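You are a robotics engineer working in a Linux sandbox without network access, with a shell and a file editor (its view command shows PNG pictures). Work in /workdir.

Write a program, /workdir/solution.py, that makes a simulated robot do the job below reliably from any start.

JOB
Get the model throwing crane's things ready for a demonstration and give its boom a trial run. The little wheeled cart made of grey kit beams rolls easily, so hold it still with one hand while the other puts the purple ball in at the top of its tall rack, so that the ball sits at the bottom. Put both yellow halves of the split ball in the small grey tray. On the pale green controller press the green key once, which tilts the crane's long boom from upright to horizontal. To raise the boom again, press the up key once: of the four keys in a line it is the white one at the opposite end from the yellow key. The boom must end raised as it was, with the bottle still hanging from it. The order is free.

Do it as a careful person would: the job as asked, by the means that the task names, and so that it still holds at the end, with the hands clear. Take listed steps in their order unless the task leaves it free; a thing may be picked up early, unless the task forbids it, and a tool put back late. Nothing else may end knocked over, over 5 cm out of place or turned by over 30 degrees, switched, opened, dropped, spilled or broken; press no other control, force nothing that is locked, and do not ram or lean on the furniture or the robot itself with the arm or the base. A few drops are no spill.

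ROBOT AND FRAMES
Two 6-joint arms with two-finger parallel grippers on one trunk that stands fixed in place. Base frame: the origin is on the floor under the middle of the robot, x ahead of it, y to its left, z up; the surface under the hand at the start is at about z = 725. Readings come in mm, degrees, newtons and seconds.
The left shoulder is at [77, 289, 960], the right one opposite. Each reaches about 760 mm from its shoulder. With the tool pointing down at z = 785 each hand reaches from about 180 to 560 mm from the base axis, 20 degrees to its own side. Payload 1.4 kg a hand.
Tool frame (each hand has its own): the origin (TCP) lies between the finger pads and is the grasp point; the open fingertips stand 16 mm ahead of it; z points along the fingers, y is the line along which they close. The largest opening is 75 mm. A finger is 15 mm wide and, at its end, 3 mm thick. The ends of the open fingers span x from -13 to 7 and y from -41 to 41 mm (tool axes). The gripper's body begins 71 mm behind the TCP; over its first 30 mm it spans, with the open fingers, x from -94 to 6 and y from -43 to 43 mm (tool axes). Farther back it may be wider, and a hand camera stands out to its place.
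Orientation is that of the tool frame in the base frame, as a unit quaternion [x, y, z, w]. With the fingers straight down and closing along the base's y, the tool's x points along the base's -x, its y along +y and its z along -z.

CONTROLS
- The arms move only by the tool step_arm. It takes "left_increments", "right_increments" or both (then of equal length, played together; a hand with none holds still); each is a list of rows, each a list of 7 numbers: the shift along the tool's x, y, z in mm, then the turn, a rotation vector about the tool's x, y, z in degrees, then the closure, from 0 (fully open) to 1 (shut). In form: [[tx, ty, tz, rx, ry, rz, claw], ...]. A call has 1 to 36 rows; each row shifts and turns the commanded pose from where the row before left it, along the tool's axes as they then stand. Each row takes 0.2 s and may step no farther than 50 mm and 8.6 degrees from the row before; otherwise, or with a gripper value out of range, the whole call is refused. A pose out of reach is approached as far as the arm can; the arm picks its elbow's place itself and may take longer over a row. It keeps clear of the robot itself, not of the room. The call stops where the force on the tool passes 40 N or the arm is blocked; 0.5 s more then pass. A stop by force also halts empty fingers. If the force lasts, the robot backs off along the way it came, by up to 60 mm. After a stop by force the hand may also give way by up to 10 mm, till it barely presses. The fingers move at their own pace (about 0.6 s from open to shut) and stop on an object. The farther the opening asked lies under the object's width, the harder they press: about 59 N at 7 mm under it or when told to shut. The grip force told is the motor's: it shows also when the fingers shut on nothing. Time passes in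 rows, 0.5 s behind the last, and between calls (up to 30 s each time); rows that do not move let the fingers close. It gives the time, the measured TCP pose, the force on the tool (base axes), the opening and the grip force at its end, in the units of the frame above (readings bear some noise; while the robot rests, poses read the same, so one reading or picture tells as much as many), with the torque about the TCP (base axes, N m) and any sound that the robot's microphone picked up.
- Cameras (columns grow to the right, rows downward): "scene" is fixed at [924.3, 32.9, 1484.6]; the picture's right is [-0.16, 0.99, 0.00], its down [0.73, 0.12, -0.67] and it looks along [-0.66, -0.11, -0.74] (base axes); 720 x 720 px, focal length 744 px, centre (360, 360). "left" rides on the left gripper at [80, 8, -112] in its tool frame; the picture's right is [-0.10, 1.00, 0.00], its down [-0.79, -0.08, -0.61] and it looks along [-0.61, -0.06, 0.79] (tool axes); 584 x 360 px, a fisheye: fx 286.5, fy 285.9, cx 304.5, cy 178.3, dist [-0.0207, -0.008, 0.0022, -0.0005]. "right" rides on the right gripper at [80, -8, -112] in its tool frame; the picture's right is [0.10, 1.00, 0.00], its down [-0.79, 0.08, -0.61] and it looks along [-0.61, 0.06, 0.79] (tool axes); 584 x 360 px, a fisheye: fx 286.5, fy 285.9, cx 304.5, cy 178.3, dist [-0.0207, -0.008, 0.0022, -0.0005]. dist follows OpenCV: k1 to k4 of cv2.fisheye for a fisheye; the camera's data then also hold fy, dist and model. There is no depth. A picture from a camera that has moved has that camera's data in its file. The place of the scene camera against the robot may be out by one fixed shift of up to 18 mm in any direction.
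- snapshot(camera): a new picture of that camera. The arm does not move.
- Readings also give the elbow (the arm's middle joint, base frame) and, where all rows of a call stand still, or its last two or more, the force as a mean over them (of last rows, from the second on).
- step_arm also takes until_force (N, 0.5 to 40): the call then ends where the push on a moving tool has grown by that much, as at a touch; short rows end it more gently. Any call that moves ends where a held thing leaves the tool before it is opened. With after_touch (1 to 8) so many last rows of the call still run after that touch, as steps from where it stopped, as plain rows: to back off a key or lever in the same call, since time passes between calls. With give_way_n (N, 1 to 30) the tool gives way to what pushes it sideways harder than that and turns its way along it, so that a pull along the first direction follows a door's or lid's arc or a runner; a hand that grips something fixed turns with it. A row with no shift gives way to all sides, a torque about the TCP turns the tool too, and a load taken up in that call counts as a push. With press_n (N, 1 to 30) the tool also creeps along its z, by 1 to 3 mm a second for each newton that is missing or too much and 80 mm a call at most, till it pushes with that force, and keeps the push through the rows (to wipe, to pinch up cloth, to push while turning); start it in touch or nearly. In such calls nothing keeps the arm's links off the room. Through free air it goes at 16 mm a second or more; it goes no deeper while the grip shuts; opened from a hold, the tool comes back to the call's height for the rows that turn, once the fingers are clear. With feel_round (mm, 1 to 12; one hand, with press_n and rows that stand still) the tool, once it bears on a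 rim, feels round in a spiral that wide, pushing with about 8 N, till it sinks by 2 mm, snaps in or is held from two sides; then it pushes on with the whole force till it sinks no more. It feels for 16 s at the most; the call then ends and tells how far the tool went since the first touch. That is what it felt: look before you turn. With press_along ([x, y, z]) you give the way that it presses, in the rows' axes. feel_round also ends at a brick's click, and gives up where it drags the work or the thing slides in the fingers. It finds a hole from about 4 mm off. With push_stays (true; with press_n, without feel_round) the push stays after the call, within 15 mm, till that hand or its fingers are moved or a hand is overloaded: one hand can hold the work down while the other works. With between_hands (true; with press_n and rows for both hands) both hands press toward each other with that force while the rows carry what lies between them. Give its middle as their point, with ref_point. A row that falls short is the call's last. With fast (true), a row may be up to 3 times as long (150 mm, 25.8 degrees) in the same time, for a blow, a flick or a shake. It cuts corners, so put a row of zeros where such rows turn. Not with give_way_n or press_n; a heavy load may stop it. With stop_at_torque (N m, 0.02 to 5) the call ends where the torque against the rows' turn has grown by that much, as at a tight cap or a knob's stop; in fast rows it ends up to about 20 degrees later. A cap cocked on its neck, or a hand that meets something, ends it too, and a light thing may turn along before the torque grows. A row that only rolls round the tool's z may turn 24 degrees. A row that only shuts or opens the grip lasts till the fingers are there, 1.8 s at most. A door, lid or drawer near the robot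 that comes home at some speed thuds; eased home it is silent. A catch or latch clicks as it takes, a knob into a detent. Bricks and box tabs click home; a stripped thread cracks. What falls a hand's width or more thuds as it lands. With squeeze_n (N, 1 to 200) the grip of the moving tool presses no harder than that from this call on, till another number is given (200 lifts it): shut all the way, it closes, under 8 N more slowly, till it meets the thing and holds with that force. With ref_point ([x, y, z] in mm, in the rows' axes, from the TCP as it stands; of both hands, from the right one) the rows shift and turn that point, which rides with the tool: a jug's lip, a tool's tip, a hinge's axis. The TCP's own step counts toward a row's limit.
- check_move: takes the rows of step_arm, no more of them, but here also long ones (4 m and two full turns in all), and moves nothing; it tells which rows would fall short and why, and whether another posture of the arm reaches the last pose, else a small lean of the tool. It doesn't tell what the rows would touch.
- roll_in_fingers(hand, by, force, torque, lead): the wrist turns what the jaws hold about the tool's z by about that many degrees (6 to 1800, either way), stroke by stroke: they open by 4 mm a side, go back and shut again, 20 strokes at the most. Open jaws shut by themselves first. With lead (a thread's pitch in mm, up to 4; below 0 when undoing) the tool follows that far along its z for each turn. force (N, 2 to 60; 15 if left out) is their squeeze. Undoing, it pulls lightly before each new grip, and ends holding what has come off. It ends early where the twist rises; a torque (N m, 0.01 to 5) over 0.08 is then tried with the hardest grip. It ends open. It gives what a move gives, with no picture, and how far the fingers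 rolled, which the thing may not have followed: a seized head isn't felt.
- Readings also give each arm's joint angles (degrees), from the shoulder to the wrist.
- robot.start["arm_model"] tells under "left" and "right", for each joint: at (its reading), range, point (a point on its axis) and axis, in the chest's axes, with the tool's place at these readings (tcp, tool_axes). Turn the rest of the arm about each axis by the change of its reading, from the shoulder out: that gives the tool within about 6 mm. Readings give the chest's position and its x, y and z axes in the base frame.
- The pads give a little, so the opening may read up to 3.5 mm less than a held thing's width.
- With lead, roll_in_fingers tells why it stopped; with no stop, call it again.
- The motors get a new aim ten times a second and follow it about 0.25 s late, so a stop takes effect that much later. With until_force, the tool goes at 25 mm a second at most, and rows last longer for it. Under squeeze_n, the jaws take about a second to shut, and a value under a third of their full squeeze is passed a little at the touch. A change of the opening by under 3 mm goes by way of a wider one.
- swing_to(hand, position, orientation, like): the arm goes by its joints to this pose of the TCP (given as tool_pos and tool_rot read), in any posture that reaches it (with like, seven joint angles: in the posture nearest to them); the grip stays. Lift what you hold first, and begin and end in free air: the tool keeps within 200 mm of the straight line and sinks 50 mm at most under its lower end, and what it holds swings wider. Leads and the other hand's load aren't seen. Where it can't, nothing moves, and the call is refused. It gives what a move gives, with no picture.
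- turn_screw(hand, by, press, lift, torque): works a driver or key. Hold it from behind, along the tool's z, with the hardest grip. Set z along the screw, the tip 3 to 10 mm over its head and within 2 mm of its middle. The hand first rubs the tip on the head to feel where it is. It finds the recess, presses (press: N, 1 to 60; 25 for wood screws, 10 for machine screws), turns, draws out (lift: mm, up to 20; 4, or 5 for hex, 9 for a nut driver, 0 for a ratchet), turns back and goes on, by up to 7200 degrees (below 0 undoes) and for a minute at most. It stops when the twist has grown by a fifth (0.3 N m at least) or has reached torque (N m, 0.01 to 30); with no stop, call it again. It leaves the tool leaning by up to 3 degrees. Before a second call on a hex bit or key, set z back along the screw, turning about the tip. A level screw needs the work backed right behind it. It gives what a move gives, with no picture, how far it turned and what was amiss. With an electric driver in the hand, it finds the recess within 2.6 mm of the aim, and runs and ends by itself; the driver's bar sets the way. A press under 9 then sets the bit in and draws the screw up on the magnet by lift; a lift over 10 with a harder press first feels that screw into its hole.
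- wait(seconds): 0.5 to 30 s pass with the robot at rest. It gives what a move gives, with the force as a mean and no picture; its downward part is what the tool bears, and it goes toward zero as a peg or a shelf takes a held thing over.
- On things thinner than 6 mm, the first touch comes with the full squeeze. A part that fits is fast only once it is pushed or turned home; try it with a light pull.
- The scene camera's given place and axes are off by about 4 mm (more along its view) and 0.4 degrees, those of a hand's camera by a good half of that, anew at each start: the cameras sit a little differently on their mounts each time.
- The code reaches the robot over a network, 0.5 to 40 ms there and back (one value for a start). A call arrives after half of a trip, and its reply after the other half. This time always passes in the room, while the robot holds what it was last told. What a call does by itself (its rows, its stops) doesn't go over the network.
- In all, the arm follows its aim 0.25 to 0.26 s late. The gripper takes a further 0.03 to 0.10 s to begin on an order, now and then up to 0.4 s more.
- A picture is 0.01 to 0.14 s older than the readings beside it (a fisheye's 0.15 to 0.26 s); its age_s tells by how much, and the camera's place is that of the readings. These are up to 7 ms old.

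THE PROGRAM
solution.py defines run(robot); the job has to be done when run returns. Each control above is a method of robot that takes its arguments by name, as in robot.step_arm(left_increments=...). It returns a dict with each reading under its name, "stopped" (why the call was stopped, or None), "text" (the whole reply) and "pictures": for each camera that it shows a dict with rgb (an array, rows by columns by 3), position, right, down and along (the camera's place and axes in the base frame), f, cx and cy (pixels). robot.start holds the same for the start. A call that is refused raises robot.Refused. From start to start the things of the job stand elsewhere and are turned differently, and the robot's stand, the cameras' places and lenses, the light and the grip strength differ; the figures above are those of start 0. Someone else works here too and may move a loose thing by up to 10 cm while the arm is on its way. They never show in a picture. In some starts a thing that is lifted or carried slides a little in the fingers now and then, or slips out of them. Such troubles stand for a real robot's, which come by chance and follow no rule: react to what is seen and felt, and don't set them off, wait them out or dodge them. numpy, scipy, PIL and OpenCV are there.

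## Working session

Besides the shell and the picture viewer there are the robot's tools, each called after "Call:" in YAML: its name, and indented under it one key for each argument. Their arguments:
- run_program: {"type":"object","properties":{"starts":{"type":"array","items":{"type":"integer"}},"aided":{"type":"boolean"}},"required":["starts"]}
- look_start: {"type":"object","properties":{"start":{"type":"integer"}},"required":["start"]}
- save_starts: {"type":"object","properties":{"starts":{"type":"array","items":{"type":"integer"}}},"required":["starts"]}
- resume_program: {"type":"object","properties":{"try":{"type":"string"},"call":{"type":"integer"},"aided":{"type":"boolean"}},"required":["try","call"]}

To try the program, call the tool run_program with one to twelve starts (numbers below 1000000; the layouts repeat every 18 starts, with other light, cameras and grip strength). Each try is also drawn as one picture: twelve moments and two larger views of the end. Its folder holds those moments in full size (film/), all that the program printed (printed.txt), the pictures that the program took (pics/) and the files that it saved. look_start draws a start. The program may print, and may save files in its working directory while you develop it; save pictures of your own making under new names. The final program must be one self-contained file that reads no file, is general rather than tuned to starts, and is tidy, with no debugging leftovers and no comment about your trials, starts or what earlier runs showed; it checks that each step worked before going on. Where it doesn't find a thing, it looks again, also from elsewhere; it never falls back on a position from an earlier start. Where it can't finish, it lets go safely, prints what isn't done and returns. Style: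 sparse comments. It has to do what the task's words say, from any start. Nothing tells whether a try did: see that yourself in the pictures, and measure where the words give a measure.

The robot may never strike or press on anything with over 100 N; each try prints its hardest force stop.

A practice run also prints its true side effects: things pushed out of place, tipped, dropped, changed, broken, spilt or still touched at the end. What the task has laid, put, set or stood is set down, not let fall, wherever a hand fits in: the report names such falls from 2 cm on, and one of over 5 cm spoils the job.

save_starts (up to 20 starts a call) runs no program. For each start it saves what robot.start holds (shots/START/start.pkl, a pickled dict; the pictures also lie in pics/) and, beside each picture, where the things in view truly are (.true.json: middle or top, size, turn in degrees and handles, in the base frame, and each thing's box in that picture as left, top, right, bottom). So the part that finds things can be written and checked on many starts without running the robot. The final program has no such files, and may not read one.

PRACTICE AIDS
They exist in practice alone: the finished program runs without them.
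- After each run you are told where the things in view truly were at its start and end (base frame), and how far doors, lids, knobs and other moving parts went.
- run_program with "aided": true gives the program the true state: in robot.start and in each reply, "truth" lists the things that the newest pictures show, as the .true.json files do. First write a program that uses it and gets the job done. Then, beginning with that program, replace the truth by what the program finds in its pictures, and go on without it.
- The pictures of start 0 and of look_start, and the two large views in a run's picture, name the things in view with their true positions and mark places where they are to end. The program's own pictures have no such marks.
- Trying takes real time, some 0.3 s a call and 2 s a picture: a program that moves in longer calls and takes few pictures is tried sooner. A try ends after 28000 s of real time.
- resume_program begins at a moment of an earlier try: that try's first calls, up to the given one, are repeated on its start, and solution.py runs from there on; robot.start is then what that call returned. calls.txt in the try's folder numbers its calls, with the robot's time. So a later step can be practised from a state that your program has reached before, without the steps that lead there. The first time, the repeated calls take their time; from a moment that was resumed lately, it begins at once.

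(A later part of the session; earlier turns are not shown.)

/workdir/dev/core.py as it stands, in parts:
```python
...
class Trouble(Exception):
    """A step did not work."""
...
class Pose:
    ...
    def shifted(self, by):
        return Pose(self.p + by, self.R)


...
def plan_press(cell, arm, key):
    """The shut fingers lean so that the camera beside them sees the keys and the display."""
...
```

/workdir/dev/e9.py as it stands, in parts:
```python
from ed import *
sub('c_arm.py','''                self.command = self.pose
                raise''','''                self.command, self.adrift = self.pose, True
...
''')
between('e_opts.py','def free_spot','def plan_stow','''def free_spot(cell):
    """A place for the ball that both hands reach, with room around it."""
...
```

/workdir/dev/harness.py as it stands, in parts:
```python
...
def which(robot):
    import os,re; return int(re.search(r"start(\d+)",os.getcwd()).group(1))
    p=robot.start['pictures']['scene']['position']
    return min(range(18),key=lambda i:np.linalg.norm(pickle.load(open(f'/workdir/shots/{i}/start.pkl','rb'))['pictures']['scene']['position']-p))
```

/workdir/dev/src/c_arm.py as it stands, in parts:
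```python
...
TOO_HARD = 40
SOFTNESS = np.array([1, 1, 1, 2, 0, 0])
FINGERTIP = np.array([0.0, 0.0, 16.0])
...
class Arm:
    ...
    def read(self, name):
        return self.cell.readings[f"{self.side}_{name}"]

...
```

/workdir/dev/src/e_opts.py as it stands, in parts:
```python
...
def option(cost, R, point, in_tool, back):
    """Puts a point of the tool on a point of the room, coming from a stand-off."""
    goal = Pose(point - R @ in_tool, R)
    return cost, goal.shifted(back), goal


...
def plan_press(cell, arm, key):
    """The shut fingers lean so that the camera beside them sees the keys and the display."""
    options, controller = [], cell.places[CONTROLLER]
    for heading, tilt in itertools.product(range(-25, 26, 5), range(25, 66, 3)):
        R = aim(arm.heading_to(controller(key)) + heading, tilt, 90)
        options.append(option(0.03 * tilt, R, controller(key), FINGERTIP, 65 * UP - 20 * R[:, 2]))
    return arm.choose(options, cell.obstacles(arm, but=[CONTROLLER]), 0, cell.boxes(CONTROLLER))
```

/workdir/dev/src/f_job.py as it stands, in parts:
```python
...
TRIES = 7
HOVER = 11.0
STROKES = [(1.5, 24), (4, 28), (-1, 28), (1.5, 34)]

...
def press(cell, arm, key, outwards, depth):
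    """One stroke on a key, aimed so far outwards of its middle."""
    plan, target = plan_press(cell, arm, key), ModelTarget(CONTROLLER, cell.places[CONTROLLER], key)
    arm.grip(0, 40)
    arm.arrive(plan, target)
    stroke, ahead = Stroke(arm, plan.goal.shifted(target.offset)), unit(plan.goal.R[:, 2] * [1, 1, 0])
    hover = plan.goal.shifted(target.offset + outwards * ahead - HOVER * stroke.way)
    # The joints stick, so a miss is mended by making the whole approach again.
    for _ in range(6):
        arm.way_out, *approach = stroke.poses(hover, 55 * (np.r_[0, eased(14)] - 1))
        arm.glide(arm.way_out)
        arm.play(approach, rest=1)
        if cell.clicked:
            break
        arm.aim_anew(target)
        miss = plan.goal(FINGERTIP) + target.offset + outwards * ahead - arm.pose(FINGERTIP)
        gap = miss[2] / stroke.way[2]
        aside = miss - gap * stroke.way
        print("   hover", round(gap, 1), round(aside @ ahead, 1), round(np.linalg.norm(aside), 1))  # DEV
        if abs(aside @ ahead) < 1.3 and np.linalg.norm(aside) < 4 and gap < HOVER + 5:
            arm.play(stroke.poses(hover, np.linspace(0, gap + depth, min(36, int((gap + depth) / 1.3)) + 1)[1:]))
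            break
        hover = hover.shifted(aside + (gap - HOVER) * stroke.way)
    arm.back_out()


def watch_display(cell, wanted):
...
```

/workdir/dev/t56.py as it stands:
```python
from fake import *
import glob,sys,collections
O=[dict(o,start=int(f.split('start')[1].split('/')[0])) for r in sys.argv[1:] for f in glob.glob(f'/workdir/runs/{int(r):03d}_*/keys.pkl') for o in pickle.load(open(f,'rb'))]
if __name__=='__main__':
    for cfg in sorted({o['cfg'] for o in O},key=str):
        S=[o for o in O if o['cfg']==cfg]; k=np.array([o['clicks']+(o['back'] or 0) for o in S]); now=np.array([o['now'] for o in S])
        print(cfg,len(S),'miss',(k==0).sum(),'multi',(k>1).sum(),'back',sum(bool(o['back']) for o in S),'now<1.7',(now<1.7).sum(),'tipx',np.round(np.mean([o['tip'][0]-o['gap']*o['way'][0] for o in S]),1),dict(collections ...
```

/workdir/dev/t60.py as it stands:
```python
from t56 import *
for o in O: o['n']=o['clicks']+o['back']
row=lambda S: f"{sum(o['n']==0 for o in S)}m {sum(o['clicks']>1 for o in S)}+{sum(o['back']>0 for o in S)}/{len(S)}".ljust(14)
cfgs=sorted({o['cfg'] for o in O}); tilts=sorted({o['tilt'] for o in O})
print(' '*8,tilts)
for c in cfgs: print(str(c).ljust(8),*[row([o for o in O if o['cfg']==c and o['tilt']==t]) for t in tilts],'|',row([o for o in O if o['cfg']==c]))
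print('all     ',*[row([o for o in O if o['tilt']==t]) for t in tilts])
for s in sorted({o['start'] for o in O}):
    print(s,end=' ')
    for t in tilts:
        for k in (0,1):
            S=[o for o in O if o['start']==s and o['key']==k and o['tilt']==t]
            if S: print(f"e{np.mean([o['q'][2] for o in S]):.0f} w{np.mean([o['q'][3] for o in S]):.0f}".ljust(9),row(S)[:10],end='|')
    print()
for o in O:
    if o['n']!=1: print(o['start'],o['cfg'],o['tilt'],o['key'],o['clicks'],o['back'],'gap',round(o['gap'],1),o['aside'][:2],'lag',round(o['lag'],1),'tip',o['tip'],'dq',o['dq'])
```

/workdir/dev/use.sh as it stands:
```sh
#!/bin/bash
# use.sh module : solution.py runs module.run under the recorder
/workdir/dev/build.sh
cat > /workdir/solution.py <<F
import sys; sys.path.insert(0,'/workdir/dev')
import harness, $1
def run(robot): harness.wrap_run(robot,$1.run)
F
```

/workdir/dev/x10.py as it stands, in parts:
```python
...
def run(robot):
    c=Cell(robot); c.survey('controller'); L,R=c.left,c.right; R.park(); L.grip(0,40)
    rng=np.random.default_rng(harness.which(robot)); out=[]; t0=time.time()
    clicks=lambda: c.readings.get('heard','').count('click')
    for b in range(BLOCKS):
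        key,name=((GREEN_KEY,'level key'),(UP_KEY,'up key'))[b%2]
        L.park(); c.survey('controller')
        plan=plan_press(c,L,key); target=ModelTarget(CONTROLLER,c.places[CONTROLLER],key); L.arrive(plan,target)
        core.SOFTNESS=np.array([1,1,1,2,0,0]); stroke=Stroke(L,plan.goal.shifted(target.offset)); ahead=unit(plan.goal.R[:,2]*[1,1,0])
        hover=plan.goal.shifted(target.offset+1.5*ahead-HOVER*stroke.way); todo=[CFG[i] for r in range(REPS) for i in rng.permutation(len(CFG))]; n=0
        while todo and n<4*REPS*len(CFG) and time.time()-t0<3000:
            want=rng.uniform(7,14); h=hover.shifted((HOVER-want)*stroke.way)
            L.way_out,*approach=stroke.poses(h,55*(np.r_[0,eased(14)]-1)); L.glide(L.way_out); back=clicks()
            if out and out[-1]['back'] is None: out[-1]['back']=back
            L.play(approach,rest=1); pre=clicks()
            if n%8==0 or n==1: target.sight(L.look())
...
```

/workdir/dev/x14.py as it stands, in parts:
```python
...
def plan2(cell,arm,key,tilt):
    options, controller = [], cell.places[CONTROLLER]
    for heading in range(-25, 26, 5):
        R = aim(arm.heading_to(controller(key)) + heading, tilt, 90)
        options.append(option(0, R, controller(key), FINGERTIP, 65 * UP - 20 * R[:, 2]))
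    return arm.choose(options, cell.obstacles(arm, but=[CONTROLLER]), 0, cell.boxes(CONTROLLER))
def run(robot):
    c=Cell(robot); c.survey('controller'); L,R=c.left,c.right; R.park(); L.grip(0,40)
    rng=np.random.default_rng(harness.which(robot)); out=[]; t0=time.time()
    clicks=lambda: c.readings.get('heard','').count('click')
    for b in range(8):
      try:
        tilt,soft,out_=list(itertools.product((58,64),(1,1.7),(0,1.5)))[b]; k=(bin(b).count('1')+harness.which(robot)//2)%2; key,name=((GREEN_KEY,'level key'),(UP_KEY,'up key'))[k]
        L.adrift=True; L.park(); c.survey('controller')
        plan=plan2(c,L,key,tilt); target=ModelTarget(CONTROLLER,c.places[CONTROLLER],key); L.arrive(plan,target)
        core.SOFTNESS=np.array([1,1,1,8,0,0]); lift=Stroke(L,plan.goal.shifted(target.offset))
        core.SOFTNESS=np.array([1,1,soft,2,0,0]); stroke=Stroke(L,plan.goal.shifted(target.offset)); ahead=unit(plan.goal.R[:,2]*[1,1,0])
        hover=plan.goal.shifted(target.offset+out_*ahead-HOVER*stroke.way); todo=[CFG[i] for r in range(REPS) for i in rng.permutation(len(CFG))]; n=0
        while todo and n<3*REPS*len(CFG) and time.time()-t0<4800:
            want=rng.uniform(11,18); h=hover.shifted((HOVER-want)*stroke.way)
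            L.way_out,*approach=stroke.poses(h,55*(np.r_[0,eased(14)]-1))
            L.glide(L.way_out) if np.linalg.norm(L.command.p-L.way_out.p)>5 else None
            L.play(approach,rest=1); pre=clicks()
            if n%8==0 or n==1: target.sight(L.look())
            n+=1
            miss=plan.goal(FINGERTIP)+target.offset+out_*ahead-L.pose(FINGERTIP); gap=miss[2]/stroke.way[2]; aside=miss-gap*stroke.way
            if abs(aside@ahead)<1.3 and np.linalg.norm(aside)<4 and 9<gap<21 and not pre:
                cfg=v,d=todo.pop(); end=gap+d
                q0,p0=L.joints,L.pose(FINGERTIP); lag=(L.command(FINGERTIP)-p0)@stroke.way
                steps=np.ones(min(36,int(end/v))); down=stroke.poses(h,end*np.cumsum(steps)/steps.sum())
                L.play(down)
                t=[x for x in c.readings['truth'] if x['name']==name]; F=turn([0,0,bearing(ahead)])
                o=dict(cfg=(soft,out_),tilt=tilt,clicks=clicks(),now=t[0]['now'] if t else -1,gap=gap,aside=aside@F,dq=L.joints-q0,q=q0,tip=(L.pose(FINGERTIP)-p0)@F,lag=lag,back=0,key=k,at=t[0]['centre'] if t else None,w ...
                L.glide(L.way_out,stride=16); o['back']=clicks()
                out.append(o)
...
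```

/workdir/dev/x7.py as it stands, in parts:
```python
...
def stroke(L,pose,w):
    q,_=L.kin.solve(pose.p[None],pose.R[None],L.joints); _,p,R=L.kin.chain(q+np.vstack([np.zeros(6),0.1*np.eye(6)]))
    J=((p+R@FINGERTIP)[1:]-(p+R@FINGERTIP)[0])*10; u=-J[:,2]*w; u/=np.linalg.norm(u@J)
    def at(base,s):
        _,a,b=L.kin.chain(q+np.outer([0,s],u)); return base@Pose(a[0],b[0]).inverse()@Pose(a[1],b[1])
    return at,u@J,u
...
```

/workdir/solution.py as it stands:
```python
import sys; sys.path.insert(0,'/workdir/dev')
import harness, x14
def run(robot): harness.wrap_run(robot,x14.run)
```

```bash
cd /workdir/dev; cat ed.py; cp -r src src_029; python3 - <<'F'
import re
def sub(f,a,b):
    s=open('src/'+f).read(); assert s.count(a)==1,(f,a,s.count(a)); open('src/'+f,'w').write(s.replace(a,b))
sub('c_arm.py','SOFTNESS = np.array([1, 1, 1, 2, 0, 0])','SOFTNESS = np.array([1, 1, 1.7, 2, 0, 0])')
sub('e_opts.py','range(25, 66, 3)','range(31, 65, 3)')
sub('e_opts.py','option(0.03 * tilt, R, controller(key)','option(0.15 * abs(tilt - 58), R, controller(key)')
sub('f_job.py','HOVER = 11.0','HOVER = 13.0')
sub('f_job.py','STROKES = [(1.5, 24), (4, 28), (-1, 28), (1.5, 34)]','STROKES = [(1, 24), (3.5, 28), (-1.5, 28), (1, 34)]')
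sub('f_job.py','and gap < HOVER + 5:','and -4.5 < gap - HOVER < 6:')
sub('f_job.py','np.linspace(0, gap + depth, min(36, int((gap + depth) / 1.3)) + 1)[1:]','np.linspace(0, gap + depth, int((gap + depth) / 1.8) + 1)[1:]')
F
./build.sh; cat src/a_geom.py src/b_wround.py src/b_zmodels.py
```

```text
def sub(p,a,b):
    p='/workdir/dev/src/'+p; s=open(p).read(); assert s.count(a)==1,(p,a,s.count(a)); open(p,'w').write(s.replace(a,b))
def between(p,a,b,new):
    p='/workdir/dev/src/'+p; s=open(p).read(); i=s.index(a); j=s.index(b,i) if b else len(s); open(p,'w').write(s[:i]+new+s[j:])
"""Loads the ball cart, clears the split ball into the tray and gives the crane's boom a trial run.

Lengths are in mm and angles in degrees. The scene camera gives the rough layout; every grasp and
key press is then aimed with the hand's own camera, since the arm's readings are a few degrees off.
"""
import copy
import itertools
from functools import partial

import cv2
import numpy as np
from scipy import ndimage
from scipy.optimize import least_squares
from scipy.spatial.transform import Rotation

TABLE = 725.0
RADIUS = 26.0
UP = np.array([0.0, 0.0, 1.0])


class Trouble(Exception):
    """A step did not work."""


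# ---------------------------------------------------------------- geometry

def unit(v):
    v = np.asarray(v, float)
    return v / np.linalg.norm(v, axis=-1, keepdims=True)


def turn(rotvec):
    return Rotation.from_rotvec(rotvec, degrees=True).as_matrix()


def rotvec(matrix):
    return Rotation.from_matrix(matrix).as_rotvec(degrees=True)


def bearing(v):
    return float(np.degrees(np.arctan2(v[1], v[0])))


def wrap(angle, period=360.0):
    return (angle + period / 2) % period - period / 2


def eased(count):
    """Shares of a way that start and end slowly."""
    return (1 - np.cos(np.pi * (np.arange(1, count + 1) / count) ** 0.85)) / 2


def aim(heading, tilt, roll):
    """Tool axes: fingers down, tilted towards the heading, then rolled about themselves."""
    return turn([0, 0, heading]) @ turn([0, -tilt, 0]) @ np.diag([-1.0, 1, -1]) @ turn([0, 0, roll])


class Pose:
    def __init__(self, p, R=None):
        self.p = np.array(p, float)
        self.R = np.eye(3) if R is None else np.array(R, float)

    @classmethod
    def flat(cls, x, y, yaw):
        return cls([x, y, TABLE], turn([0, 0, yaw]))

    @property
    def yaw(self):
        return bearing(self.R[:, 0])

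    def __call__(self, points):
        return np.asarray(points, float) @ self.R.T + self.p

    def __matmul__(self, other):
        return Pose(self(other.p), self.R @ other.R)

    def inverse(self):
        return Pose(-self.p @ self.R, self.R.T)

    def shifted(self, by):
        return Pose(self.p + by, self.R)


class Box:
    """An obstacle: a box in a frame, grown by a margin."""

    def __init__(self, frame, low, high, margin=0.0):
        low, high = np.array(low, float), np.array(high, float)
        self.pose = frame @ Pose((low + high) / 2)
        self.half = (high - low) / 2
        self.margin = margin

    @classmethod
    def rod(cls, a, b, radius):
        along = np.asarray(b, float) - a
        frame = Pose(a, Rotation.align_vectors([along + 1e-9], [UP])[0].as_matrix())
        return cls(frame, (0, 0, 0), (0, 0, np.linalg.norm(along)), radius)

    def distance(self, points):
        d = np.abs((points - self.pose.p) @ self.pose.R) - self.half
        outside = np.maximum(d, 0)
        inside = np.minimum(np.maximum(np.maximum(d[..., 0], d[..., 1]), d[..., 2]), 0)
        return np.sqrt(np.einsum("...i,...i->...", outside, outside)) + inside - self.margin



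PURPLE, GOLD = (112, 148, 70), (14, 33, 140)


class Round:
    """The ball (opens 0) or a half of the split one that opens up (1) or down (-1)."""

    def __init__(self, centre, opens, support):
        self.centre, self.opens, self.support = centre, opens, support
        self.name, self.colour = ("half", GOLD) if opens else ("ball", PURPLE)
        self.in_tool = np.array([2.0, 0, 16] if opens < 0 else [-6.0, 0, 1])

    @property
    def middle(self):
        return self.centre - 0.35 * RADIUS * self.opens * UP


def coloured(view, colour):
    """The pixels of a colour, given as lowest hue, highest hue and least saturation."""
    hue, saturation, value = cv2.split(cv2.cvtColor(blur(view.rgb, 0.7), cv2.COLOR_RGB2HSV))
    chroma = saturation.astype(np.float32) * value * ((hue >= colour[0]) & (hue <= colour[1]))
    least = np.maximum(255 * 14, 0.25 * cv2.dilate(chroma, np.ones((41, 41))))
    sure = ((saturation > colour[2]) & (chroma > least)).astype(np.uint8)
    edge = chroma > 0.45 * cv2.dilate(chroma, np.ones((5, 5)))
    mask = cv2.erode(sure, np.ones((3, 3))) | (cv2.dilate(sure, np.ones((3, 3))) & edge)
    return ndimage.binary_fill_holes(mask) & (view.free > 0)


def view_for(model, view):
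    """The view without what the model does not know of: the halves in the tray."""
    return view.without(coloured(view, GOLD)) if model is TRAY else view


def fit_round(view, outline, start, opens, spread):
    """Fits a ball (opens is zero) or a half that opens that way to an outline; returns its centre and support."""
    rays, eye = view.rays(outline), view.pose.p
    pixel = np.linalg.norm(start - eye) / view.focal[0]

    def miss(x):
        towards, axis = x[:3] - eye, turn([x[3], x[4], 0]) @ opens
        nearest = rays * (rays @ towards)[:, None] - towards
        on_rim = np.linalg.norm(rays * (towards @ axis / (rays @ axis + 1e-9))[:, None] - towards, axis=1)
        gap = np.linalg.norm(nearest, axis=1)
        return (gap - RADIUS * np.where(nearest @ axis > 0, gap / on_rim, 1)) / pixel + 0.5

    x = first = np.r_[start, 0, 0]
    for scale in (4, 1.5, 0.8):
        def cost(x):
            return np.r_[np.sqrt(40 / len(rays)) * scale * np.arctan(miss(x) / scale), (x - first) / spread]
        x = least_squares(cost, x, x_scale=[1, 1, 1, 3, 3], max_nfev=15).x
    girth = 5.6 * RADIUS * view.focal[0] / np.linalg.norm(x[:3] - eye)
    return x[:3], (np.abs(miss(x)) < 1.3).sum() / girth


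def outlines(view, mask):
    contours = cv2.findContours(mask.astype(np.uint8), cv2.RETR_EXTERNAL, cv2.CHAIN_APPROX_NONE)[0]
    points = np.vstack([np.zeros((0, 2), int)] + [c[:, 0] for c in contours if len(c) > 20])
    inner = cv2.erode(view.free, np.ones((5, 5)), borderValue=0)
    return points[inner[points[:, 1], points[:, 0]] > 0]


def find_rounds(view, colour, ways, expected=()):
    """The balls or half balls of a colour on the bench, best first."""
    mask = coloured(view, colour)
    depth, points, found = ndimage.distance_transform_edt(mask), outlines(view, mask), []
    starts = [(centre, opens) for centre in expected for opens in ways]
    for (row, column), opens in itertools.product(peaks(depth, 12, 15), ways):
        start = view.at_height([column, row], TABLE + RADIUS * (0.3 if opens < 0 else 1))
        size = RADIUS * view.focal[0] / np.linalg.norm(start - view.pose.p)
        if view.rays([column, row])[2] < -0.2 and depth[row, column] > 0.3 * size:
            starts.append((np.r_[start[:2], TABLE + RADIUS * (opens >= 0)], opens))
    for start, opens in starts:
        size = RADIUS * view.focal[0] / np.linalg.norm(start - view.pose.p)
        near = points[np.linalg.norm(points - view.project(start + 0.3 * RADIUS * (opens < 0) * UP), axis=1) < 1.8 * size]
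        if len(near) > 1.5 * size:
            centre, support = fit_round(view, near, start, opens * UP, (60, 60, 1 if view.dist is None else 8, 3.5, 3.5))
            found.append((support - 0.1 * (opens < 0) - 0.1 * (abs(centre[2] - start[2]) / 15) ** 2, centre, opens))
    kept = []
    for support, centre, opens in sorted(found, key=lambda f: -f[0]):
        ray = unit(centre - 0.35 * RADIUS * opens * UP - view.pose.p)
        apart = all(np.linalg.norm(np.cross(ray, other.middle - view.pose.p)) > 0.8 * RADIUS for other in kept)
        if support > 0.35 and apart and np.abs(centre[:2] - [520, 0]).max() < 520:
            kept.append(Round(centre, opens, support))
    return kept

GREY, BLUE, BLACK, IVORY, PALE = (158, 168, 158), (74, 90, 96), (42, 41, 41), (225, 217, 195), (200, 205, 175)
WHITE, GREEN, YELLOW, TEAL, STEEL = (225, 225, 220), (70, 180, 95), (225, 185, 45), (65, 135, 120), (100, 100, 98)


def hub(colour, radius):
    def paint(part, at, direction):
        return np.where(np.linalg.norm(at[:, :2], axis=1, keepdims=True) < radius, colour, part.colour)
    return paint


def wheel(x, y, diameter, width, colour, radius):
    return Part(BLACK, (x, y, diameter / 2), (diameter, diameter, width), diameter / 2, Y, X, hub(colour, radius))


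def well(part, at, direction):
    """The inside of the tray, as seen through its top."""
    core = part.half[:2] - part.corner
    rim = np.linalg.norm(np.maximum(np.abs(at[:, :2]) - core, 0), axis=1, keepdims=True) > part.corner - 2.6
    floor = at[:, :2] + direction[:, :2] * 30 / np.abs(direction[:, 2:])
    wall = np.linalg.norm(np.maximum(np.abs(floor) - core + 3, 0), axis=1, keepdims=True) > part.corner - 3
    return part.colour * np.where(rim, 1, np.where(wall, 0.57, 0.65))


CART_BEAMS = [
    (GREY, (33, 39, 156.5), (-45, 39, 156.5), Y), (GREY, (33, 40, 109), (-45.5, 40, 109), Y),
    (IVORY, (15, 31, 170), (15, 31, 52), Y), (IVORY, (-15.5, 30.5, 170), (-15.5, 31.5, 52), Y),
    (BLACK, (-47.5, 32, 155.5), (-50.5, -26, 155.5), X), (BLUE, (-47.5, 33, 108.5), (-50.5, -25, 108.5), X),
    (BLACK, (37, 32, 155.5), (40, -26, 155.5), X), (BLUE, (37, 33, 108.5), (40, -25, 108.5), X),
    (GREY, (-54.5, -35, 158), (-54.5, -27, 12.5), X), (GREY, (44, -35, 158.5), (38.5, -28, 13), X),
    (GREY, (-49, -34.5, 156.5), (30, -34.5, 156.5), Z), (GREY, (-49.5, -33.5, 109), (29.5, -33.5, 109), Z),
    (GREY, (-51, 41.5, 57), (-51, -21.5, 39), X), (GREY, (39, 41.5, 57), (39, -21.5, 39), X),
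    (GREY, (-51.5, 71.5, 28), (-51.5, -20, 28), X), (GREY, (39, 71.5, 28), (39, -20, 28), X),
    (BLUE, (-51.5, -35.5, 12), (-51, -60, 10), X), (BLUE, (39, -35, 11.5), (39, -60.5, 9.5), X),
    (BLACK, (-33, -2, 125), (-33, 1, 50), X), (BLACK, (35.5, -2.5, 164.5), (32.5, 0.5, 49.5), X),
    (BLUE, (43, -23, 208), (43, -22, 149), X), (GREY, (43, -4, 194), (46, -3, 108), X),
    (BLACK, (32, -29, 54), (-34, -29, 54), Z)]
CART = Model("cart", [beam(*b) for b in CART_BEAMS] + [
    Part(PALE, (-7, 62, 45), (72, 44, 50), 5), Part(WHITE, (-6.5, 64.4, 71), (11, 11, 4), 1.5),
    Part(BLACK, (-6.5, 0, 43), (84, 60, 4), 1), Part((255, 255, 255), (1, -42.5, 23.5), (9, 9, 4), 4.5, X, Y),
    wheel(-73, 44, 56, 20, BLUE, 19), wheel(60, 44, 56, 20, BLUE, 19),
    wheel(-59, -62.5, 22, 7, IVORY, 6), wheel(47, -62.5, 22, 7, IVORY, 6)], 0.33)

UP_KEY, GREEN_KEY = np.array([-39.6, -11, 47.3]), np.array([-13.5, -11, 47.3])
DISPLAY = np.array([18.5, 21.2, 44.0])
SQUARE, ARROW = np.array([(-1, -1), (1, -1), (1, 1), (-1, 1)]), np.array([(-4, -3), (4, -3), (0, 4)])
STAR = [(r * np.sin(a), r * np.cos(a)) for r, a in zip([4.4, 1.8] * 5, np.radians(range(0, 360, 36)))]
KEYS = [(UP_KEY[:2], WHITE, ARROW), (GREEN_KEY[:2], GREEN, SQUARE * [4.2, 1.1]), ((12.6, -11), WHITE, -ARROW),
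        ((38.7, -11), YELLOW, STAR), ((-40, 20.2), WHITE, SQUARE * [4, 0.5])]


def lettering(word, width, height):
    """A word's ink, 0 to 1, filling so many pixels."""
    image = np.zeros((120, 500), np.uint8)
    cv2.putText(image, word, (20, 100), cv2.FONT_HERSHEY_SIMPLEX, 3, 255, 12)
    x, y, w, h = cv2.boundingRect(image)
    return cv2.resize(image[y:y + h, x:x + w], (width, height), interpolation=cv2.INTER_AREA) / np.float32(255)


def draw_panel():
    """The controller's top, four pixels to the millimetre."""
    image = np.full((400, 480, 3), PALE, np.float32)
    shapes = [(TEAL, DISPLAY[:2], SQUARE * [29.1, 13.5]), ((160, 170, 148), DISPLAY[:2], SQUARE * [25.9, 10.3])]
    for centre, colour, sign in KEYS:
        shapes += [(colour, centre, SQUARE * 6.5), (BLACK, centre, sign)]
    for colour, centre, outline in shapes:
        cv2.fillPoly(image, [np.int32(np.add(outline, centre) * [4, -4] + [240, 200])], colour)
    for word, left, right in (("UP", 56, 108), ("LEVEL", 130, 242), ("ARM", 256, 328), ("THROW", 340, 444)):
        image[294:319, left:right] *= 1 - 0.5 * lettering(word, right - left, 25)[..., None]
    return image


def panel(part, at, direction):
    return lookup(PANEL, part.pose(at)[:, :2] * [4, -4] + [240, 200])


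PANEL, SOCKET = draw_panel(), (66, 66, 66)
CONTROLLER = Model("controller", [
    Part(PALE, (0.2, 0.2, 23.5), (108, 77.8, 38.6), 1.3), Part(PALE, (0.2, 0.2, 42), (105.8, 75.6, 4), 3, paint=panel),
    Part((144, 148, 126), (34.7, -38.7, 32.3), (23, 0.4, 10), 0.1), Part(SOCKET, (-43, -38.7, 14.7), (11.8, 0.4, 13), 0.1),
    *(Part(SOCKET, (-53.7, y, 12.9), (3, 10, 12.8), 0.1) for y in (-19.3, 0.5, 20.3)),
    *(Part((95, 116, 124), (x, y, 5.9), (38.2, 9, 7.8), 4.5) for x in (-29.5, 29.5) for y in (-40.1, 40.3)),
    *(Part(colour, (*centre, 45.3), (12.1, 12.1, 4), 1.2, paint=panel) for centre, colour, _ in KEYS)], 0.49)
TRAY = Model("tray", [Part(STEEL, (0, 0, 34.2), (140, 85, 1.6), 12, paint=well),
                      Part(BENCH_COLOUR, (0, 0, 17), (138, 83, 33), 11)], 0.5, 0.8, 180)
WORDS = {word: blur(-np.pad(lettering(word, width, 22), 2), 1.3) for word, width in (("UP", 40), ("LEVEL", 84))}


def read_display(view, controller):
    """The word on the controller's display, or None."""
    controller, _ = CONTROLLER.fit(view, controller, (2, 1.3, 1.0), view.slack)
    spots = controller(DISPLAY + np.stack(np.meshgrid(np.arange(-26, 26, 0.5), np.arange(9, -9, -0.5), [0]), -1)[:, :, 0])
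    text = blur(view.sample(view.rgb, spots).astype(np.float32).mean(2), 0.8)
    scores = {word: cv2.matchTemplate(text[:, :stamp.shape[1] + 16], stamp, cv2.TM_CCOEFF_NORMED).max()
              for word, stamp in WORDS.items()}
    word = max(scores, key=scores.get)
    return word if scores[word] > 0.6 else None
```

```bash
cd /workdir/dev; python3 - <<'F'
from ed import sub
sub('f_job.py','''    for _ in range(6):
        arm.way_out, *approach''','''    for _ in range(8):
        arm.way_out, *approach''')
sub('f_job.py','''        hover = hover.shifted(aside + (gap - HOVER) * stroke.way)
''','''        hover = hover.shifted(aside + (gap - HOVER) * stroke.way)
    else:
        raise Trouble("the fingertip does not come to rest over the key")
''')
s=open('x14.py').read()
s=s.replace("tilt,soft,out_=list(itertools.product((58,64),(1,1.7),(0,1.5)))[b]; k=(bin(b).count('1')+harness.which(robot)//2)%2;","tilt,soft,out_=58,(1.7,2.4)[b//2%2],1; k=b%2;")
s=s.replace("plan2(c,L,key,tilt)","plan_press(c,L,key)").replace("want=rng.uniform(11,18)","want=rng.uniform(11,15)").replace("9<gap<21","8.5<gap<19")
open('x15.py','w').write(s)
F
python3 -m py_compile x15.py; ./use.sh x15
```

```text
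(no output)
```

Call:
run_program:
  starts: [304,312,313,323,339]
  aided: true

```text
start 304: the program ran to its end; ended at 3628 s after 1144 calls; force stops 0; side effects: none; picture: runs/035_start304/film.png
truly, at the start (base frame, mm): ball cart middle [389.0, -108.0, 834.0], turned -105.0 degrees; plastic ball middle [547.0, -298.0, 751.0], turned 109.0 degrees; cart ball rack top [379.0, -112.0, 770.0], turned -105.0 degrees; half of a split ball middle [532.0, 178.0, 738.0], turned 44.0 degrees; grey scrap tray top [431.0, 78.0, 728.0], turned -135.0 degrees; half of a split ball middle [502.0, -35.0, 738.0], turned -135.0 degrees; level key middle [640.0, 30.0, 770.0], slid to -0.0 (shut 0.0, open 2.0); up key middle [652.0, 52.0, 770.0], slid to -0.0 (shut 0.0, open 2.0); ball gate middle [348.0, -101.0, 781.0], turned to 0.0 degrees (shut 0.0, open 95.0); cart lamp key middle [443.0, -123.0, 796.0], slid to -0.0 (shut 0.0, open 2.0); cart wheel middle [406.0, -182.0, 753.0], turned to 0.0 degrees (shut 0.0, open 360.0); cart front wheel middle [306.0, -142.0, 736.0], turned to 0.0 degrees (shut 0.0, open 360.0); printer front flap middle [279.0, -456.0, 935.0], turned to -0.0 degrees (shut 0.0, open 88.0); scrap tray middle [431.0, 78.0, 742.0], turned -135.0 degrees; cart wheel middle [440.0, -53.0, 753.0], turned to 0.0 degrees (shut 0.0, open 360.0); cart front wheel middle [334.0, -38.0, 736.0], turned to 0.0 degrees (shut 0.0, open 360.0)
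truly, at the end (base frame, mm): ball cart middle [389.0, -108.0, 834.0], turned -105.0 degrees; plastic ball middle [547.0, -298.0, 751.0], turned 109.0 degrees; cart ball rack top [379.0, -112.0, 770.0], turned -105.0 degrees; half of a split ball middle [532.0, 178.0, 738.0], turned 44.0 degrees; grey scrap tray top [431.0, 78.0, 728.0], turned -135.0 degrees; half of a split ball middle [502.0, -35.0, 738.0], turned -135.0 degrees; level key middle [639.0, 30.0, 770.0], slid to -0.0 (shut 0.0, open 2.0); up key middle [652.0, 53.0, 770.0], slid to -0.0 (shut 0.0, open 2.0); controller power key middle [680.0, 37.0, 770.0], slid to -0.0 (shut 0.0, open 2.0); arm key middle [626.0, 6.0, 770.0], slid to -0.0 (shut 0.0, open 2.0); crane controller middle [643.0, 11.0, 747.0], turned -119.0 degrees; throw key middle [614.0, -16.0, 770.0], slid to -0.0 (shut 0.0, open 2.0); boom catch middle [773.0, 97.0, 787.0], turned to -0.0 degrees (shut 0.0, open 20.0); winch motor cable middle [627.0, 152.0, 744.0]; winch motor pinion middle [682.0, 169.0, 775.0], turned to -3.2 degrees (shut 0.0, open 360.0); catch motor cable middle [697.0, -72.0, 731.0]
truly, parts that move: level key slides from 0 (shut) to 2 (open) mm: -0 at the start, -0 to 2 on the way, -0 at the end; up key slides from 0 (shut) to 2 (open) mm: -0 at the start, -0 to 2 on the way, -0 at the end; ball gate turns from 0 (shut) to 95 (open) degrees: 0 at the start, 0 to 0 on the way, 0 at the end; cart lamp key slides from 0 (shut) to 2 (open) mm: -0 at the start, -0 to -0 on the way, -0 at the end; cart wheel turns from 0 (shut) to 360 (open) degrees: 0 at the start, 0 to 0 on the way, 0 at the end; cart front wheel turns from 0 (shut) to 360 (open) degrees: 0 at the start, 0 to 0 on the way, 0 at the end;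 printer front flap turns from 0 (shut) to 88 (open) degrees: -0 at the start, -0 to -0 on the way, -0 at the end; cart wheel turns from 0 (shut) to 360 (open) degrees: 0 at the start, 0 to 0 on the way, 0 at the end
8.7] [-3.3 -3.1  1.2]
  !! 1139 None ['heard: click']
  !! 1142 None ['heard: click']
7 58 43 288 [ 32.4  61.1  78.2 -20.3 110.5 -74.3]
288
real 3577

start 312: the program ran to its end; ended at 3585 s after 1119 calls; force stops 0; side effects: none; picture: runs/035_start312/film.png
truly, at the start (base frame, mm): ball cart middle [389.0, -38.0, 834.0], turned -105.0 degrees; plastic ball middle [532.0, -138.0, 751.0], turned -172.0 degrees; cart ball rack top [379.0, -41.0, 770.0], turned -105.0 degrees; half of a split ball middle [534.0, 231.0, 738.0], turned -139.0 degrees; grey scrap tray top [434.0, 171.0, 728.0], turned 41.0 degrees; half of a split ball middle [502.0, 35.0, 738.0], turned -135.0 degrees; level key middle [639.0, 100.0, 770.0], slid to -0.0 (shut 0.0, open 2.0); up key middle [652.0, 123.0, 770.0], slid to -0.0 (shut 0.0, open 2.0); ball gate middle [348.0, -30.0, 781.0], turned to 0.0 degrees (shut 0.0, open 95.0); cart lamp key middle [443.0, -52.0, 796.0], slid to -0.0 (shut 0.0, open 2.0); cart wheel middle [406.0, -112.0, 753.0], turned to 0.0 degrees (shut 0.0, open 360.0); cart front wheel middle [306.0, -71.0, 736.0], turned to 0.0 degrees (shut 0.0, open 360.0); cart front wheel middle [334.0, 33.0, 736.0], turned to 0.0 degrees (shut 0.0, open 360.0); cart wheel middle [440.0, 18.0, 753.0], turned to 0.0 degrees (shut 0.0, open 360.0); printer front flap middle [280.0, -385.0, 935.0], turned to -0.0 degrees (shut 0.0, open 88.0); scrap tray middle [434.0, 171.0, 742.0], turned 41.0 degrees
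truly, at the end (base frame, mm): ball cart middle [389.0, -38.0, 834.0], turned -105.0 degrees; plastic ball middle [532.0, -138.0, 751.0], turned -172.0 degrees; cart ball rack top [379.0, -41.0, 770.0], turned -105.0 degrees; half of a split ball middle [534.0, 231.0, 738.0], turned -139.0 degrees; grey scrap tray top [434.0, 171.0, 728.0], turned 41.0 degrees; half of a split ball middle [502.0, 35.0, 738.0], turned -135.0 degrees; level key middle [639.0, 101.0, 770.0], slid to -0.0 (shut 0.0, open 2.0); up key middle [652.0, 124.0, 770.0], slid to -0.0 (shut 0.0, open 2.0); controller power key middle [680.0, 108.0, 770.0], slid to -0.0 (shut 0.0, open 2.0); arm key middle [626.0, 77.0, 770.0], slid to -0.0 (shut 0.0, open 2.0); crane controller middle [642.0, 82.0, 747.0], turned -119.0 degrees; throw key middle [614.0, 54.0, 770.0], slid to -0.0 (shut 0.0, open 2.0); boom catch middle [773.0, 168.0, 787.0], turned to -0.0 degrees (shut 0.0, open 20.0); winch motor pinion middle [682.0, 240.0, 775.0], turned to -4.0 degrees (shut 0.0, open 360.0); winch motor cable middle [627.0, 223.0, 744.0]; catch motor cable middle [697.0, -1.0, 731.0]
truly, parts that move: level key slides from 0 (shut) to 2 (open) mm: -0 at the start, -0 to 2 on the way, -0 at the end; up key slides from 0 (shut) to 2 (open) mm: -0 at the start, -0 to 2 on the way, -0 at the end; ball gate turns from 0 (shut) to 95 (open) degrees: 0 at the start, 0 to 0 on the way, 0 at the end; cart lamp key slides from 0 (shut) to 2 (open) mm: -0 at the start, -0 to -0 on the way, -0 at the end; cart wheel turns from 0 (shut) to 360 (open) degrees: 0 at the start, 0 to 0 on the way, 0 at the end; cart front wheel turns from 0 (shut) to 360 (open) degrees: 0 at the start, 0 to 0 on the way, 0 at the end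; cart front wheel turns from 0 (shut) to 360 (open) degrees: 0 at the start, 0 to 0 on the way, 0 at the end; cart wheel turns from 0 (shut) to 360 (open) degrees: 0 at the start, 0 to 0 on the way, 0 at the end
None ['heard: click']
  !! 1114 None ['heard: click']
  !! 1117 None ['heard: click']
7 58 40 288 [ 26.2  57.1  86.9 -24.1 108.  -81.5]
288
real 3524

start 313: the program ran to its end; ended at 3538 s after 1122 calls; force stops 0; side effects: none; picture: runs/035_start313/film.png
truly, at the start (base frame, mm): ball cart middle [341.0, -168.0, 834.0], turned -122.0 degrees; plastic ball middle [519.0, -266.0, 751.0], turned 3.0 degrees; cart ball rack top [330.0, -168.0, 770.0], turned -122.0 degrees; half of a split ball middle [515.0, 120.0, 738.0], turned -113.0 degrees; grey scrap tray top [404.0, 61.0, 728.0], turned -21.0 degrees; half of a split ball middle [488.0, -107.0, 738.0], turned 11.0 degrees; level key middle [604.0, -6.0, 770.0], slid to -0.0 (shut 0.0, open 2.0); up key middle [617.0, 17.0, 770.0], slid to -0.0 (shut 0.0, open 2.0); ball gate middle [304.0, -149.0, 781.0], turned to 0.0 degrees (shut 0.0, open 95.0); cart lamp key middle [388.0, -198.0, 796.0], slid to -0.0 (shut 0.0, open 2.0); scrap tray middle [404.0, 61.0, 742.0], turned -21.0 degrees; cart wheel middle [335.0, -244.0, 753.0], turned to 0.0 degrees (shut 0.0, open 360.0); cart front wheel middle [252.0, -175.0, 736.0], turned to 0.0 degrees (shut 0.0, open 360.0); cart wheel middle [406.0, -130.0, 753.0], turned to 0.0 degrees (shut 0.0, open 360.0); cart front wheel middle [309.0, -85.0, 736.0], turned to 0.0 degrees (shut 0.0, open 360.0); angle sensor cable middle [551.0, 147.0, 810.0]
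truly, at the end (base frame, mm): ball cart middle [341.0, -168.0, 834.0], turned -122.0 degrees; plastic ball middle [519.0, -266.0, 751.0], turned 3.0 degrees; cart ball rack top [330.0, -168.0, 770.0], turned -122.0 degrees; half of a split ball middle [515.0, 120.0, 738.0], turned -113.0 degrees; grey scrap tray top [404.0, 61.0, 728.0], turned -21.0 degrees; half of a split ball middle [488.0, -107.0, 738.0], turned 11.0 degrees; level key middle [604.0, -5.0, 770.0], slid to -0.0 (shut 0.0, open 2.0); up key middle [617.0, 18.0, 770.0], slid to -0.0 (shut 0.0, open 2.0); controller power key middle [645.0, 2.0, 770.0], slid to -0.0 (shut 0.0, open 2.0); arm key middle [591.0, -29.0, 770.0], slid to -0.0 (shut 0.0, open 2.0); crane controller middle [607.0, -24.0, 747.0], turned -119.0 degrees; throw key middle [579.0, -51.0, 770.0], slid to -0.0 (shut 0.0, open 2.0); boom catch middle [738.0, 62.0, 787.0], turned to -0.0 degrees (shut 0.0, open 20.0); winch motor pinion middle [647.0, 133.0, 775.0], turned to -3.3 degrees (shut 0.0, open 360.0); winch motor cable middle [591.0, 117.0, 744.0]; catch motor cable middle [662.0, -107.0, 731.0]
truly, parts that move: level key slides from 0 (shut) to 2 (open) mm: -0 at the start, -0 to 2 on the way, -0 at the end; up key slides from 0 (shut) to 2 (open) mm: -0 at the start, -0 to 2 on the way, -0 at the end; ball gate turns from 0 (shut) to 95 (open) degrees: 0 at the start, 0 to 0 on the way, 0 at the end; cart lamp key slides from 0 (shut) to 2 (open) mm: -0 at the start, -0 to -0 on the way, -0 at the end; cart wheel turns from 0 (shut) to 360 (open) degrees: 0 at the start, 0 to 0 on the way, 0 at the end; cart front wheel turns from 0 (shut) to 360 (open) degrees: 0 at the start, 0 to 0 on the way, 0 at the end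; cart wheel turns from 0 (shut) to 360 (open) degrees: 0 at the start, 0 to 0 on the way, 0 at the end; cart front wheel turns from 0 (shut) to 360 (open) degrees: 0 at the start, 0 to 0 on the way, 0 at the end
5. ] [-2.5 -4.3 -1.4]
  !! 1115 None ['heard: click']
  !! 1120 None ['heard: click']
7 58 43 288 [ 39.2  60.6  76.  -15.  117.7 -71. ]
288
real 3343

start 323: the program ran to its end; ended at 3609 s after 1136 calls; force stops 0; side effects: none; picture: runs/035_start323/film.png
truly, at the start (base frame, mm): ball cart middle [389.0, -108.0, 834.0], turned -105.0 degrees; plastic ball middle [586.0, -237.0, 751.0], turned 22.0 degrees; cart ball rack top [379.0, -112.0, 770.0], turned -105.0 degrees; half of a split ball middle [503.0, 182.0, 738.0], turned 85.0 degrees; grey scrap tray top [431.0, 78.0, 728.0], turned -135.0 degrees; half of a split ball middle [502.0, -35.0, 738.0], turned -135.0 degrees; level key middle [640.0, 30.0, 770.0], slid to -0.0 (shut 0.0, open 2.0); up key middle [652.0, 52.0, 770.0], slid to -0.0 (shut 0.0, open 2.0); ball gate middle [348.0, -101.0, 781.0], turned to 0.0 degrees (shut 0.0, open 95.0); cart lamp key middle [443.0, -123.0, 796.0], slid to -0.0 (shut 0.0, open 2.0); cart front wheel middle [306.0, -142.0, 736.0], turned to 0.0 degrees (shut 0.0, open 360.0); cart wheel middle [406.0, -182.0, 753.0], turned to 0.0 degrees (shut 0.0, open 360.0); cart front wheel middle [334.0, -38.0, 736.0], turned to 0.0 degrees (shut 0.0, open 360.0); scrap tray middle [431.0, 78.0, 742.0], turned -135.0 degrees; cart wheel middle [440.0, -53.0, 753.0], turned to 0.0 degrees (shut 0.0, open 360.0); printer front flap middle [280.0, -456.0, 935.0], turned to -0.0 degrees (shut 0.0, open 88.0)
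truly, at the end (base frame, mm): ball cart middle [389.0, -108.0, 834.0], turned -105.0 degrees; plastic ball middle [586.0, -237.0, 751.0], turned 22.0 degrees; cart ball rack top [379.0, -112.0, 770.0], turned -105.0 degrees; half of a split ball middle [503.0, 182.0, 738.0], turned 85.0 degrees; grey scrap tray top [431.0, 78.0, 728.0], turned -135.0 degrees; half of a split ball middle [502.0, -35.0, 738.0], turned -135.0 degrees; level key middle [639.0, 30.0, 770.0], slid to -0.0 (shut 0.0, open 2.0); up key middle [652.0, 53.0, 770.0], slid to -0.0 (shut 0.0, open 2.0); controller power key middle [680.0, 38.0, 770.0], slid to -0.0 (shut 0.0, open 2.0); arm key middle [626.0, 7.0, 770.0], slid to -0.0 (shut 0.0, open 2.0); crane controller middle [642.0, 11.0, 747.0], turned -119.0 degrees; throw key middle [614.0, -16.0, 770.0], slid to -0.0 (shut 0.0, open 2.0); boom catch middle [773.0, 97.0, 787.0], turned to -0.0 degrees (shut 0.0, open 20.0); winch motor cable middle [627.0, 152.0, 744.0]; winch motor pinion middle [682.0, 169.0, 775.0], turned to -3.4 degrees (shut 0.0, open 360.0); catch motor cable middle [697.0, -72.0, 731.0]
truly, parts that move: level key slides from 0 (shut) to 2 (open) mm: -0 at the start, -0 to 2 on the way, -0 at the end; up key slides from 0 (shut) to 2 (open) mm: -0 at the start, -0 to 2 on the way, -0 at the end; ball gate turns from 0 (shut) to 95 (open) degrees: 0 at the start, 0 to 0 on the way, 0 at the end; cart lamp key slides from 0 (shut) to 2 (open) mm: -0 at the start, -0 to -0 on the way, -0 at the end; cart front wheel turns from 0 (shut) to 360 (open) degrees: 0 at the start, 0 to 0 on the way, 0 at the end; cart wheel turns from 0 (shut) to 360 (open) degrees: 0 at the start, 0 to 0 on the way, 0 at the end; cart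 front wheel turns from 0 (shut) to 360 (open) degrees: 0 at the start, 0 to 0 on the way, 0 at the end; cart wheel turns from 0 (shut) to 360 (open) degrees: 0 at the start, 0 to 0 on the way, 0 at the end
None ['heard: click']
  !! 1131 None ['heard: click']
  !! 1134 None ['heard: click']
7 58 45 288 [ 30.5  65.9  73.9 -20.2 106.7 -76.8]
288
real 3560

start 339: the program ran to its end; ended at 3729 s after 1180 calls; force stops 0; side effects: none; picture: runs/035_start339/film.png
truly, at the start (base frame, mm): ball cart middle [362.0, -216.0, 834.0], turned -118.0 degrees; plastic ball middle [518.0, -301.0, 751.0], turned 158.0 degrees; cart ball rack top [352.0, -217.0, 770.0], turned -118.0 degrees; half of a split ball middle [498.0, 123.0, 738.0], turned 9.0 degrees; grey scrap tray top [445.0, -4.0, 728.0], turned -42.0 degrees; half of a split ball middle [502.0, -106.0, 738.0], turned -135.0 degrees; level key middle [640.0, -41.0, 770.0], slid to -0.0 (shut 0.0, open 2.0); up key middle [652.0, -18.0, 770.0], slid to -0.0 (shut 0.0, open 2.0); ball gate middle [325.0, -199.0, 781.0], turned to 0.0 degrees (shut 0.0, open 95.0); cart lamp key middle [412.0, -243.0, 796.0], slid to -0.0 (shut 0.0, open 2.0); cart wheel middle [362.0, -292.0, 753.0], turned to 0.0 degrees (shut 0.0, open 360.0); cart front wheel middle [274.0, -229.0, 736.0], turned to 0.0 degrees (shut 0.0, open 360.0); cart wheel middle [425.0, -174.0, 753.0], turned to 0.0 degrees (shut 0.0, open 360.0); cart front wheel middle [325.0, -135.0, 736.0], turned to 0.0 degrees (shut 0.0, open 360.0); scrap tray middle [445.0, -4.0, 742.0], turned -42.0 degrees; printer front flap middle [279.0, -527.0, 935.0], turned to -0.0 degrees (shut 0.0, open 88.0)
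truly, at the end (base frame, mm): ball cart middle [362.0, -216.0, 834.0], turned -118.0 degrees; plastic ball middle [518.0, -301.0, 751.0], turned 158.0 degrees; cart ball rack top [352.0, -217.0, 770.0], turned -118.0 degrees; half of a split ball middle [498.0, 123.0, 738.0], turned 9.0 degrees; grey scrap tray top [445.0, -4.0, 728.0], turned -42.0 degrees; half of a split ball middle [502.0, -106.0, 738.0], turned -135.0 degrees; level key middle [640.0, -40.0, 770.0], slid to -0.0 (shut 0.0, open 2.0); up key middle [652.0, -18.0, 770.0], slid to -0.0 (shut 0.0, open 2.0); controller power key middle [680.0, -33.0, 770.0], slid to -0.0 (shut 0.0, open 2.0); arm key middle [627.0, -64.0, 770.0], slid to -0.0 (shut 0.0, open 2.0); crane controller middle [643.0, -59.0, 747.0], turned -119.0 degrees; throw key middle [614.0, -87.0, 770.0], slid to -0.0 (shut 0.0, open 2.0); boom catch middle [773.0, 27.0, 787.0], turned to -0.0 degrees (shut 0.0, open 20.0); winch motor pinion middle [682.0, 98.0, 775.0], turned to -3.4 degrees (shut 0.0, open 360.0); winch motor cable middle [627.0, 81.0, 744.0]; catch motor cable middle [697.0, -142.0, 731.0]
truly, parts that move: level key slides from 0 (shut) to 2 (open) mm: -0 at the start, -0 to 2 on the way, -0 at the end; up key slides from 0 (shut) to 2 (open) mm: -0 at the start, -0 to 2 on the way, -0 at the end; ball gate turns from 0 (shut) to 95 (open) degrees: 0 at the start, 0 to 0 on the way, 0 at the end; cart lamp key slides from 0 (shut) to 2 (open) mm: -0 at the start, -0 to -0 on the way, -0 at the end; cart wheel turns from 0 (shut) to 360 (open) degrees: 0 at the start, 0 to 0 on the way, 0 at the end; cart front wheel turns from 0 (shut) to 360 (open) degrees: 0 at the start, 0 to 0 on the way, 0 at the end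; cart wheel turns from 0 (shut) to 360 (open) degrees: 0 at the start, 0 to 0 on the way, 0 at the end; cart front wheel turns from 0 (shut) to 360 (open) degrees: 0 at the start, 0 to 0 on the way, 0 at the end
None ['heard: click']
  !! 1173 None ['heard: click']
  !! 1178 None ['heard: click']
7 58 47 288 [ 40.8  69.7  57.4  -7.7 120.7 -71.8]
288
real 3654
```

```bash
cd /workdir/dev; python3 t60.py 35 2>&1 | head -30; cat ../solution.py | head
```

```text
         [58]
(1.7, 1) 0m 2+0/720     | 0m 2+0/720    
(2.4, 1) 0m 2+0/720     | 0m 2+0/720    
all      0m 4+0/1440   
304 e86 w-24  0m 1+0/144|e80 w-18  0m 1+0/144|
312 e98 w-32  0m 0+0/144|e91 w-26  0m 0+0/144|
313 e89 w-24  0m 0+0/144|e80 w-15  0m 0+0/144|
323 e83 w-26  0m 0+0/144|e77 w-21  0m 1+0/144|
339 e70 w-12  0m 1+0/144|e64 w-11  0m 0+0/144|
304 (1.7, 1) 58 0 2 0 gap 9.1 [-1.1 -0.8] lag 7.9 tip [-4.1  1.6 -8.1] dq [ 0.   0.6  0.8 -0.9  0.1 -0.1]
304 (1.7, 1) 58 1 2 0 gap 12.3 [0.3 0.4] lag 13.2 tip [ -4.5   2.9 -10.8] dq [ 0.   0.8  1.1 -1.7  0.4 -0.2]
339 (2.4, 1) 58 0 2 0 gap 11.1 [0.2 0.3] lag 6.2 tip [ -4.5   1.3 -11. ] dq [ 0.1  0.6  1.2 -1.   0.2  0. ]
323 (2.4, 1) 58 1 2 0 gap 13.7 [0.6 2.8] lag 17.5 tip [ -7.3   2.9 -12.1] dq [ 0.1  0.3  1.8 -1.2  0.1 -0.4]
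import sys; sys.path.insert(0,'/workdir/dev')
import harness, x15
def run(robot): harness.wrap_run(robot,x15.run)
```

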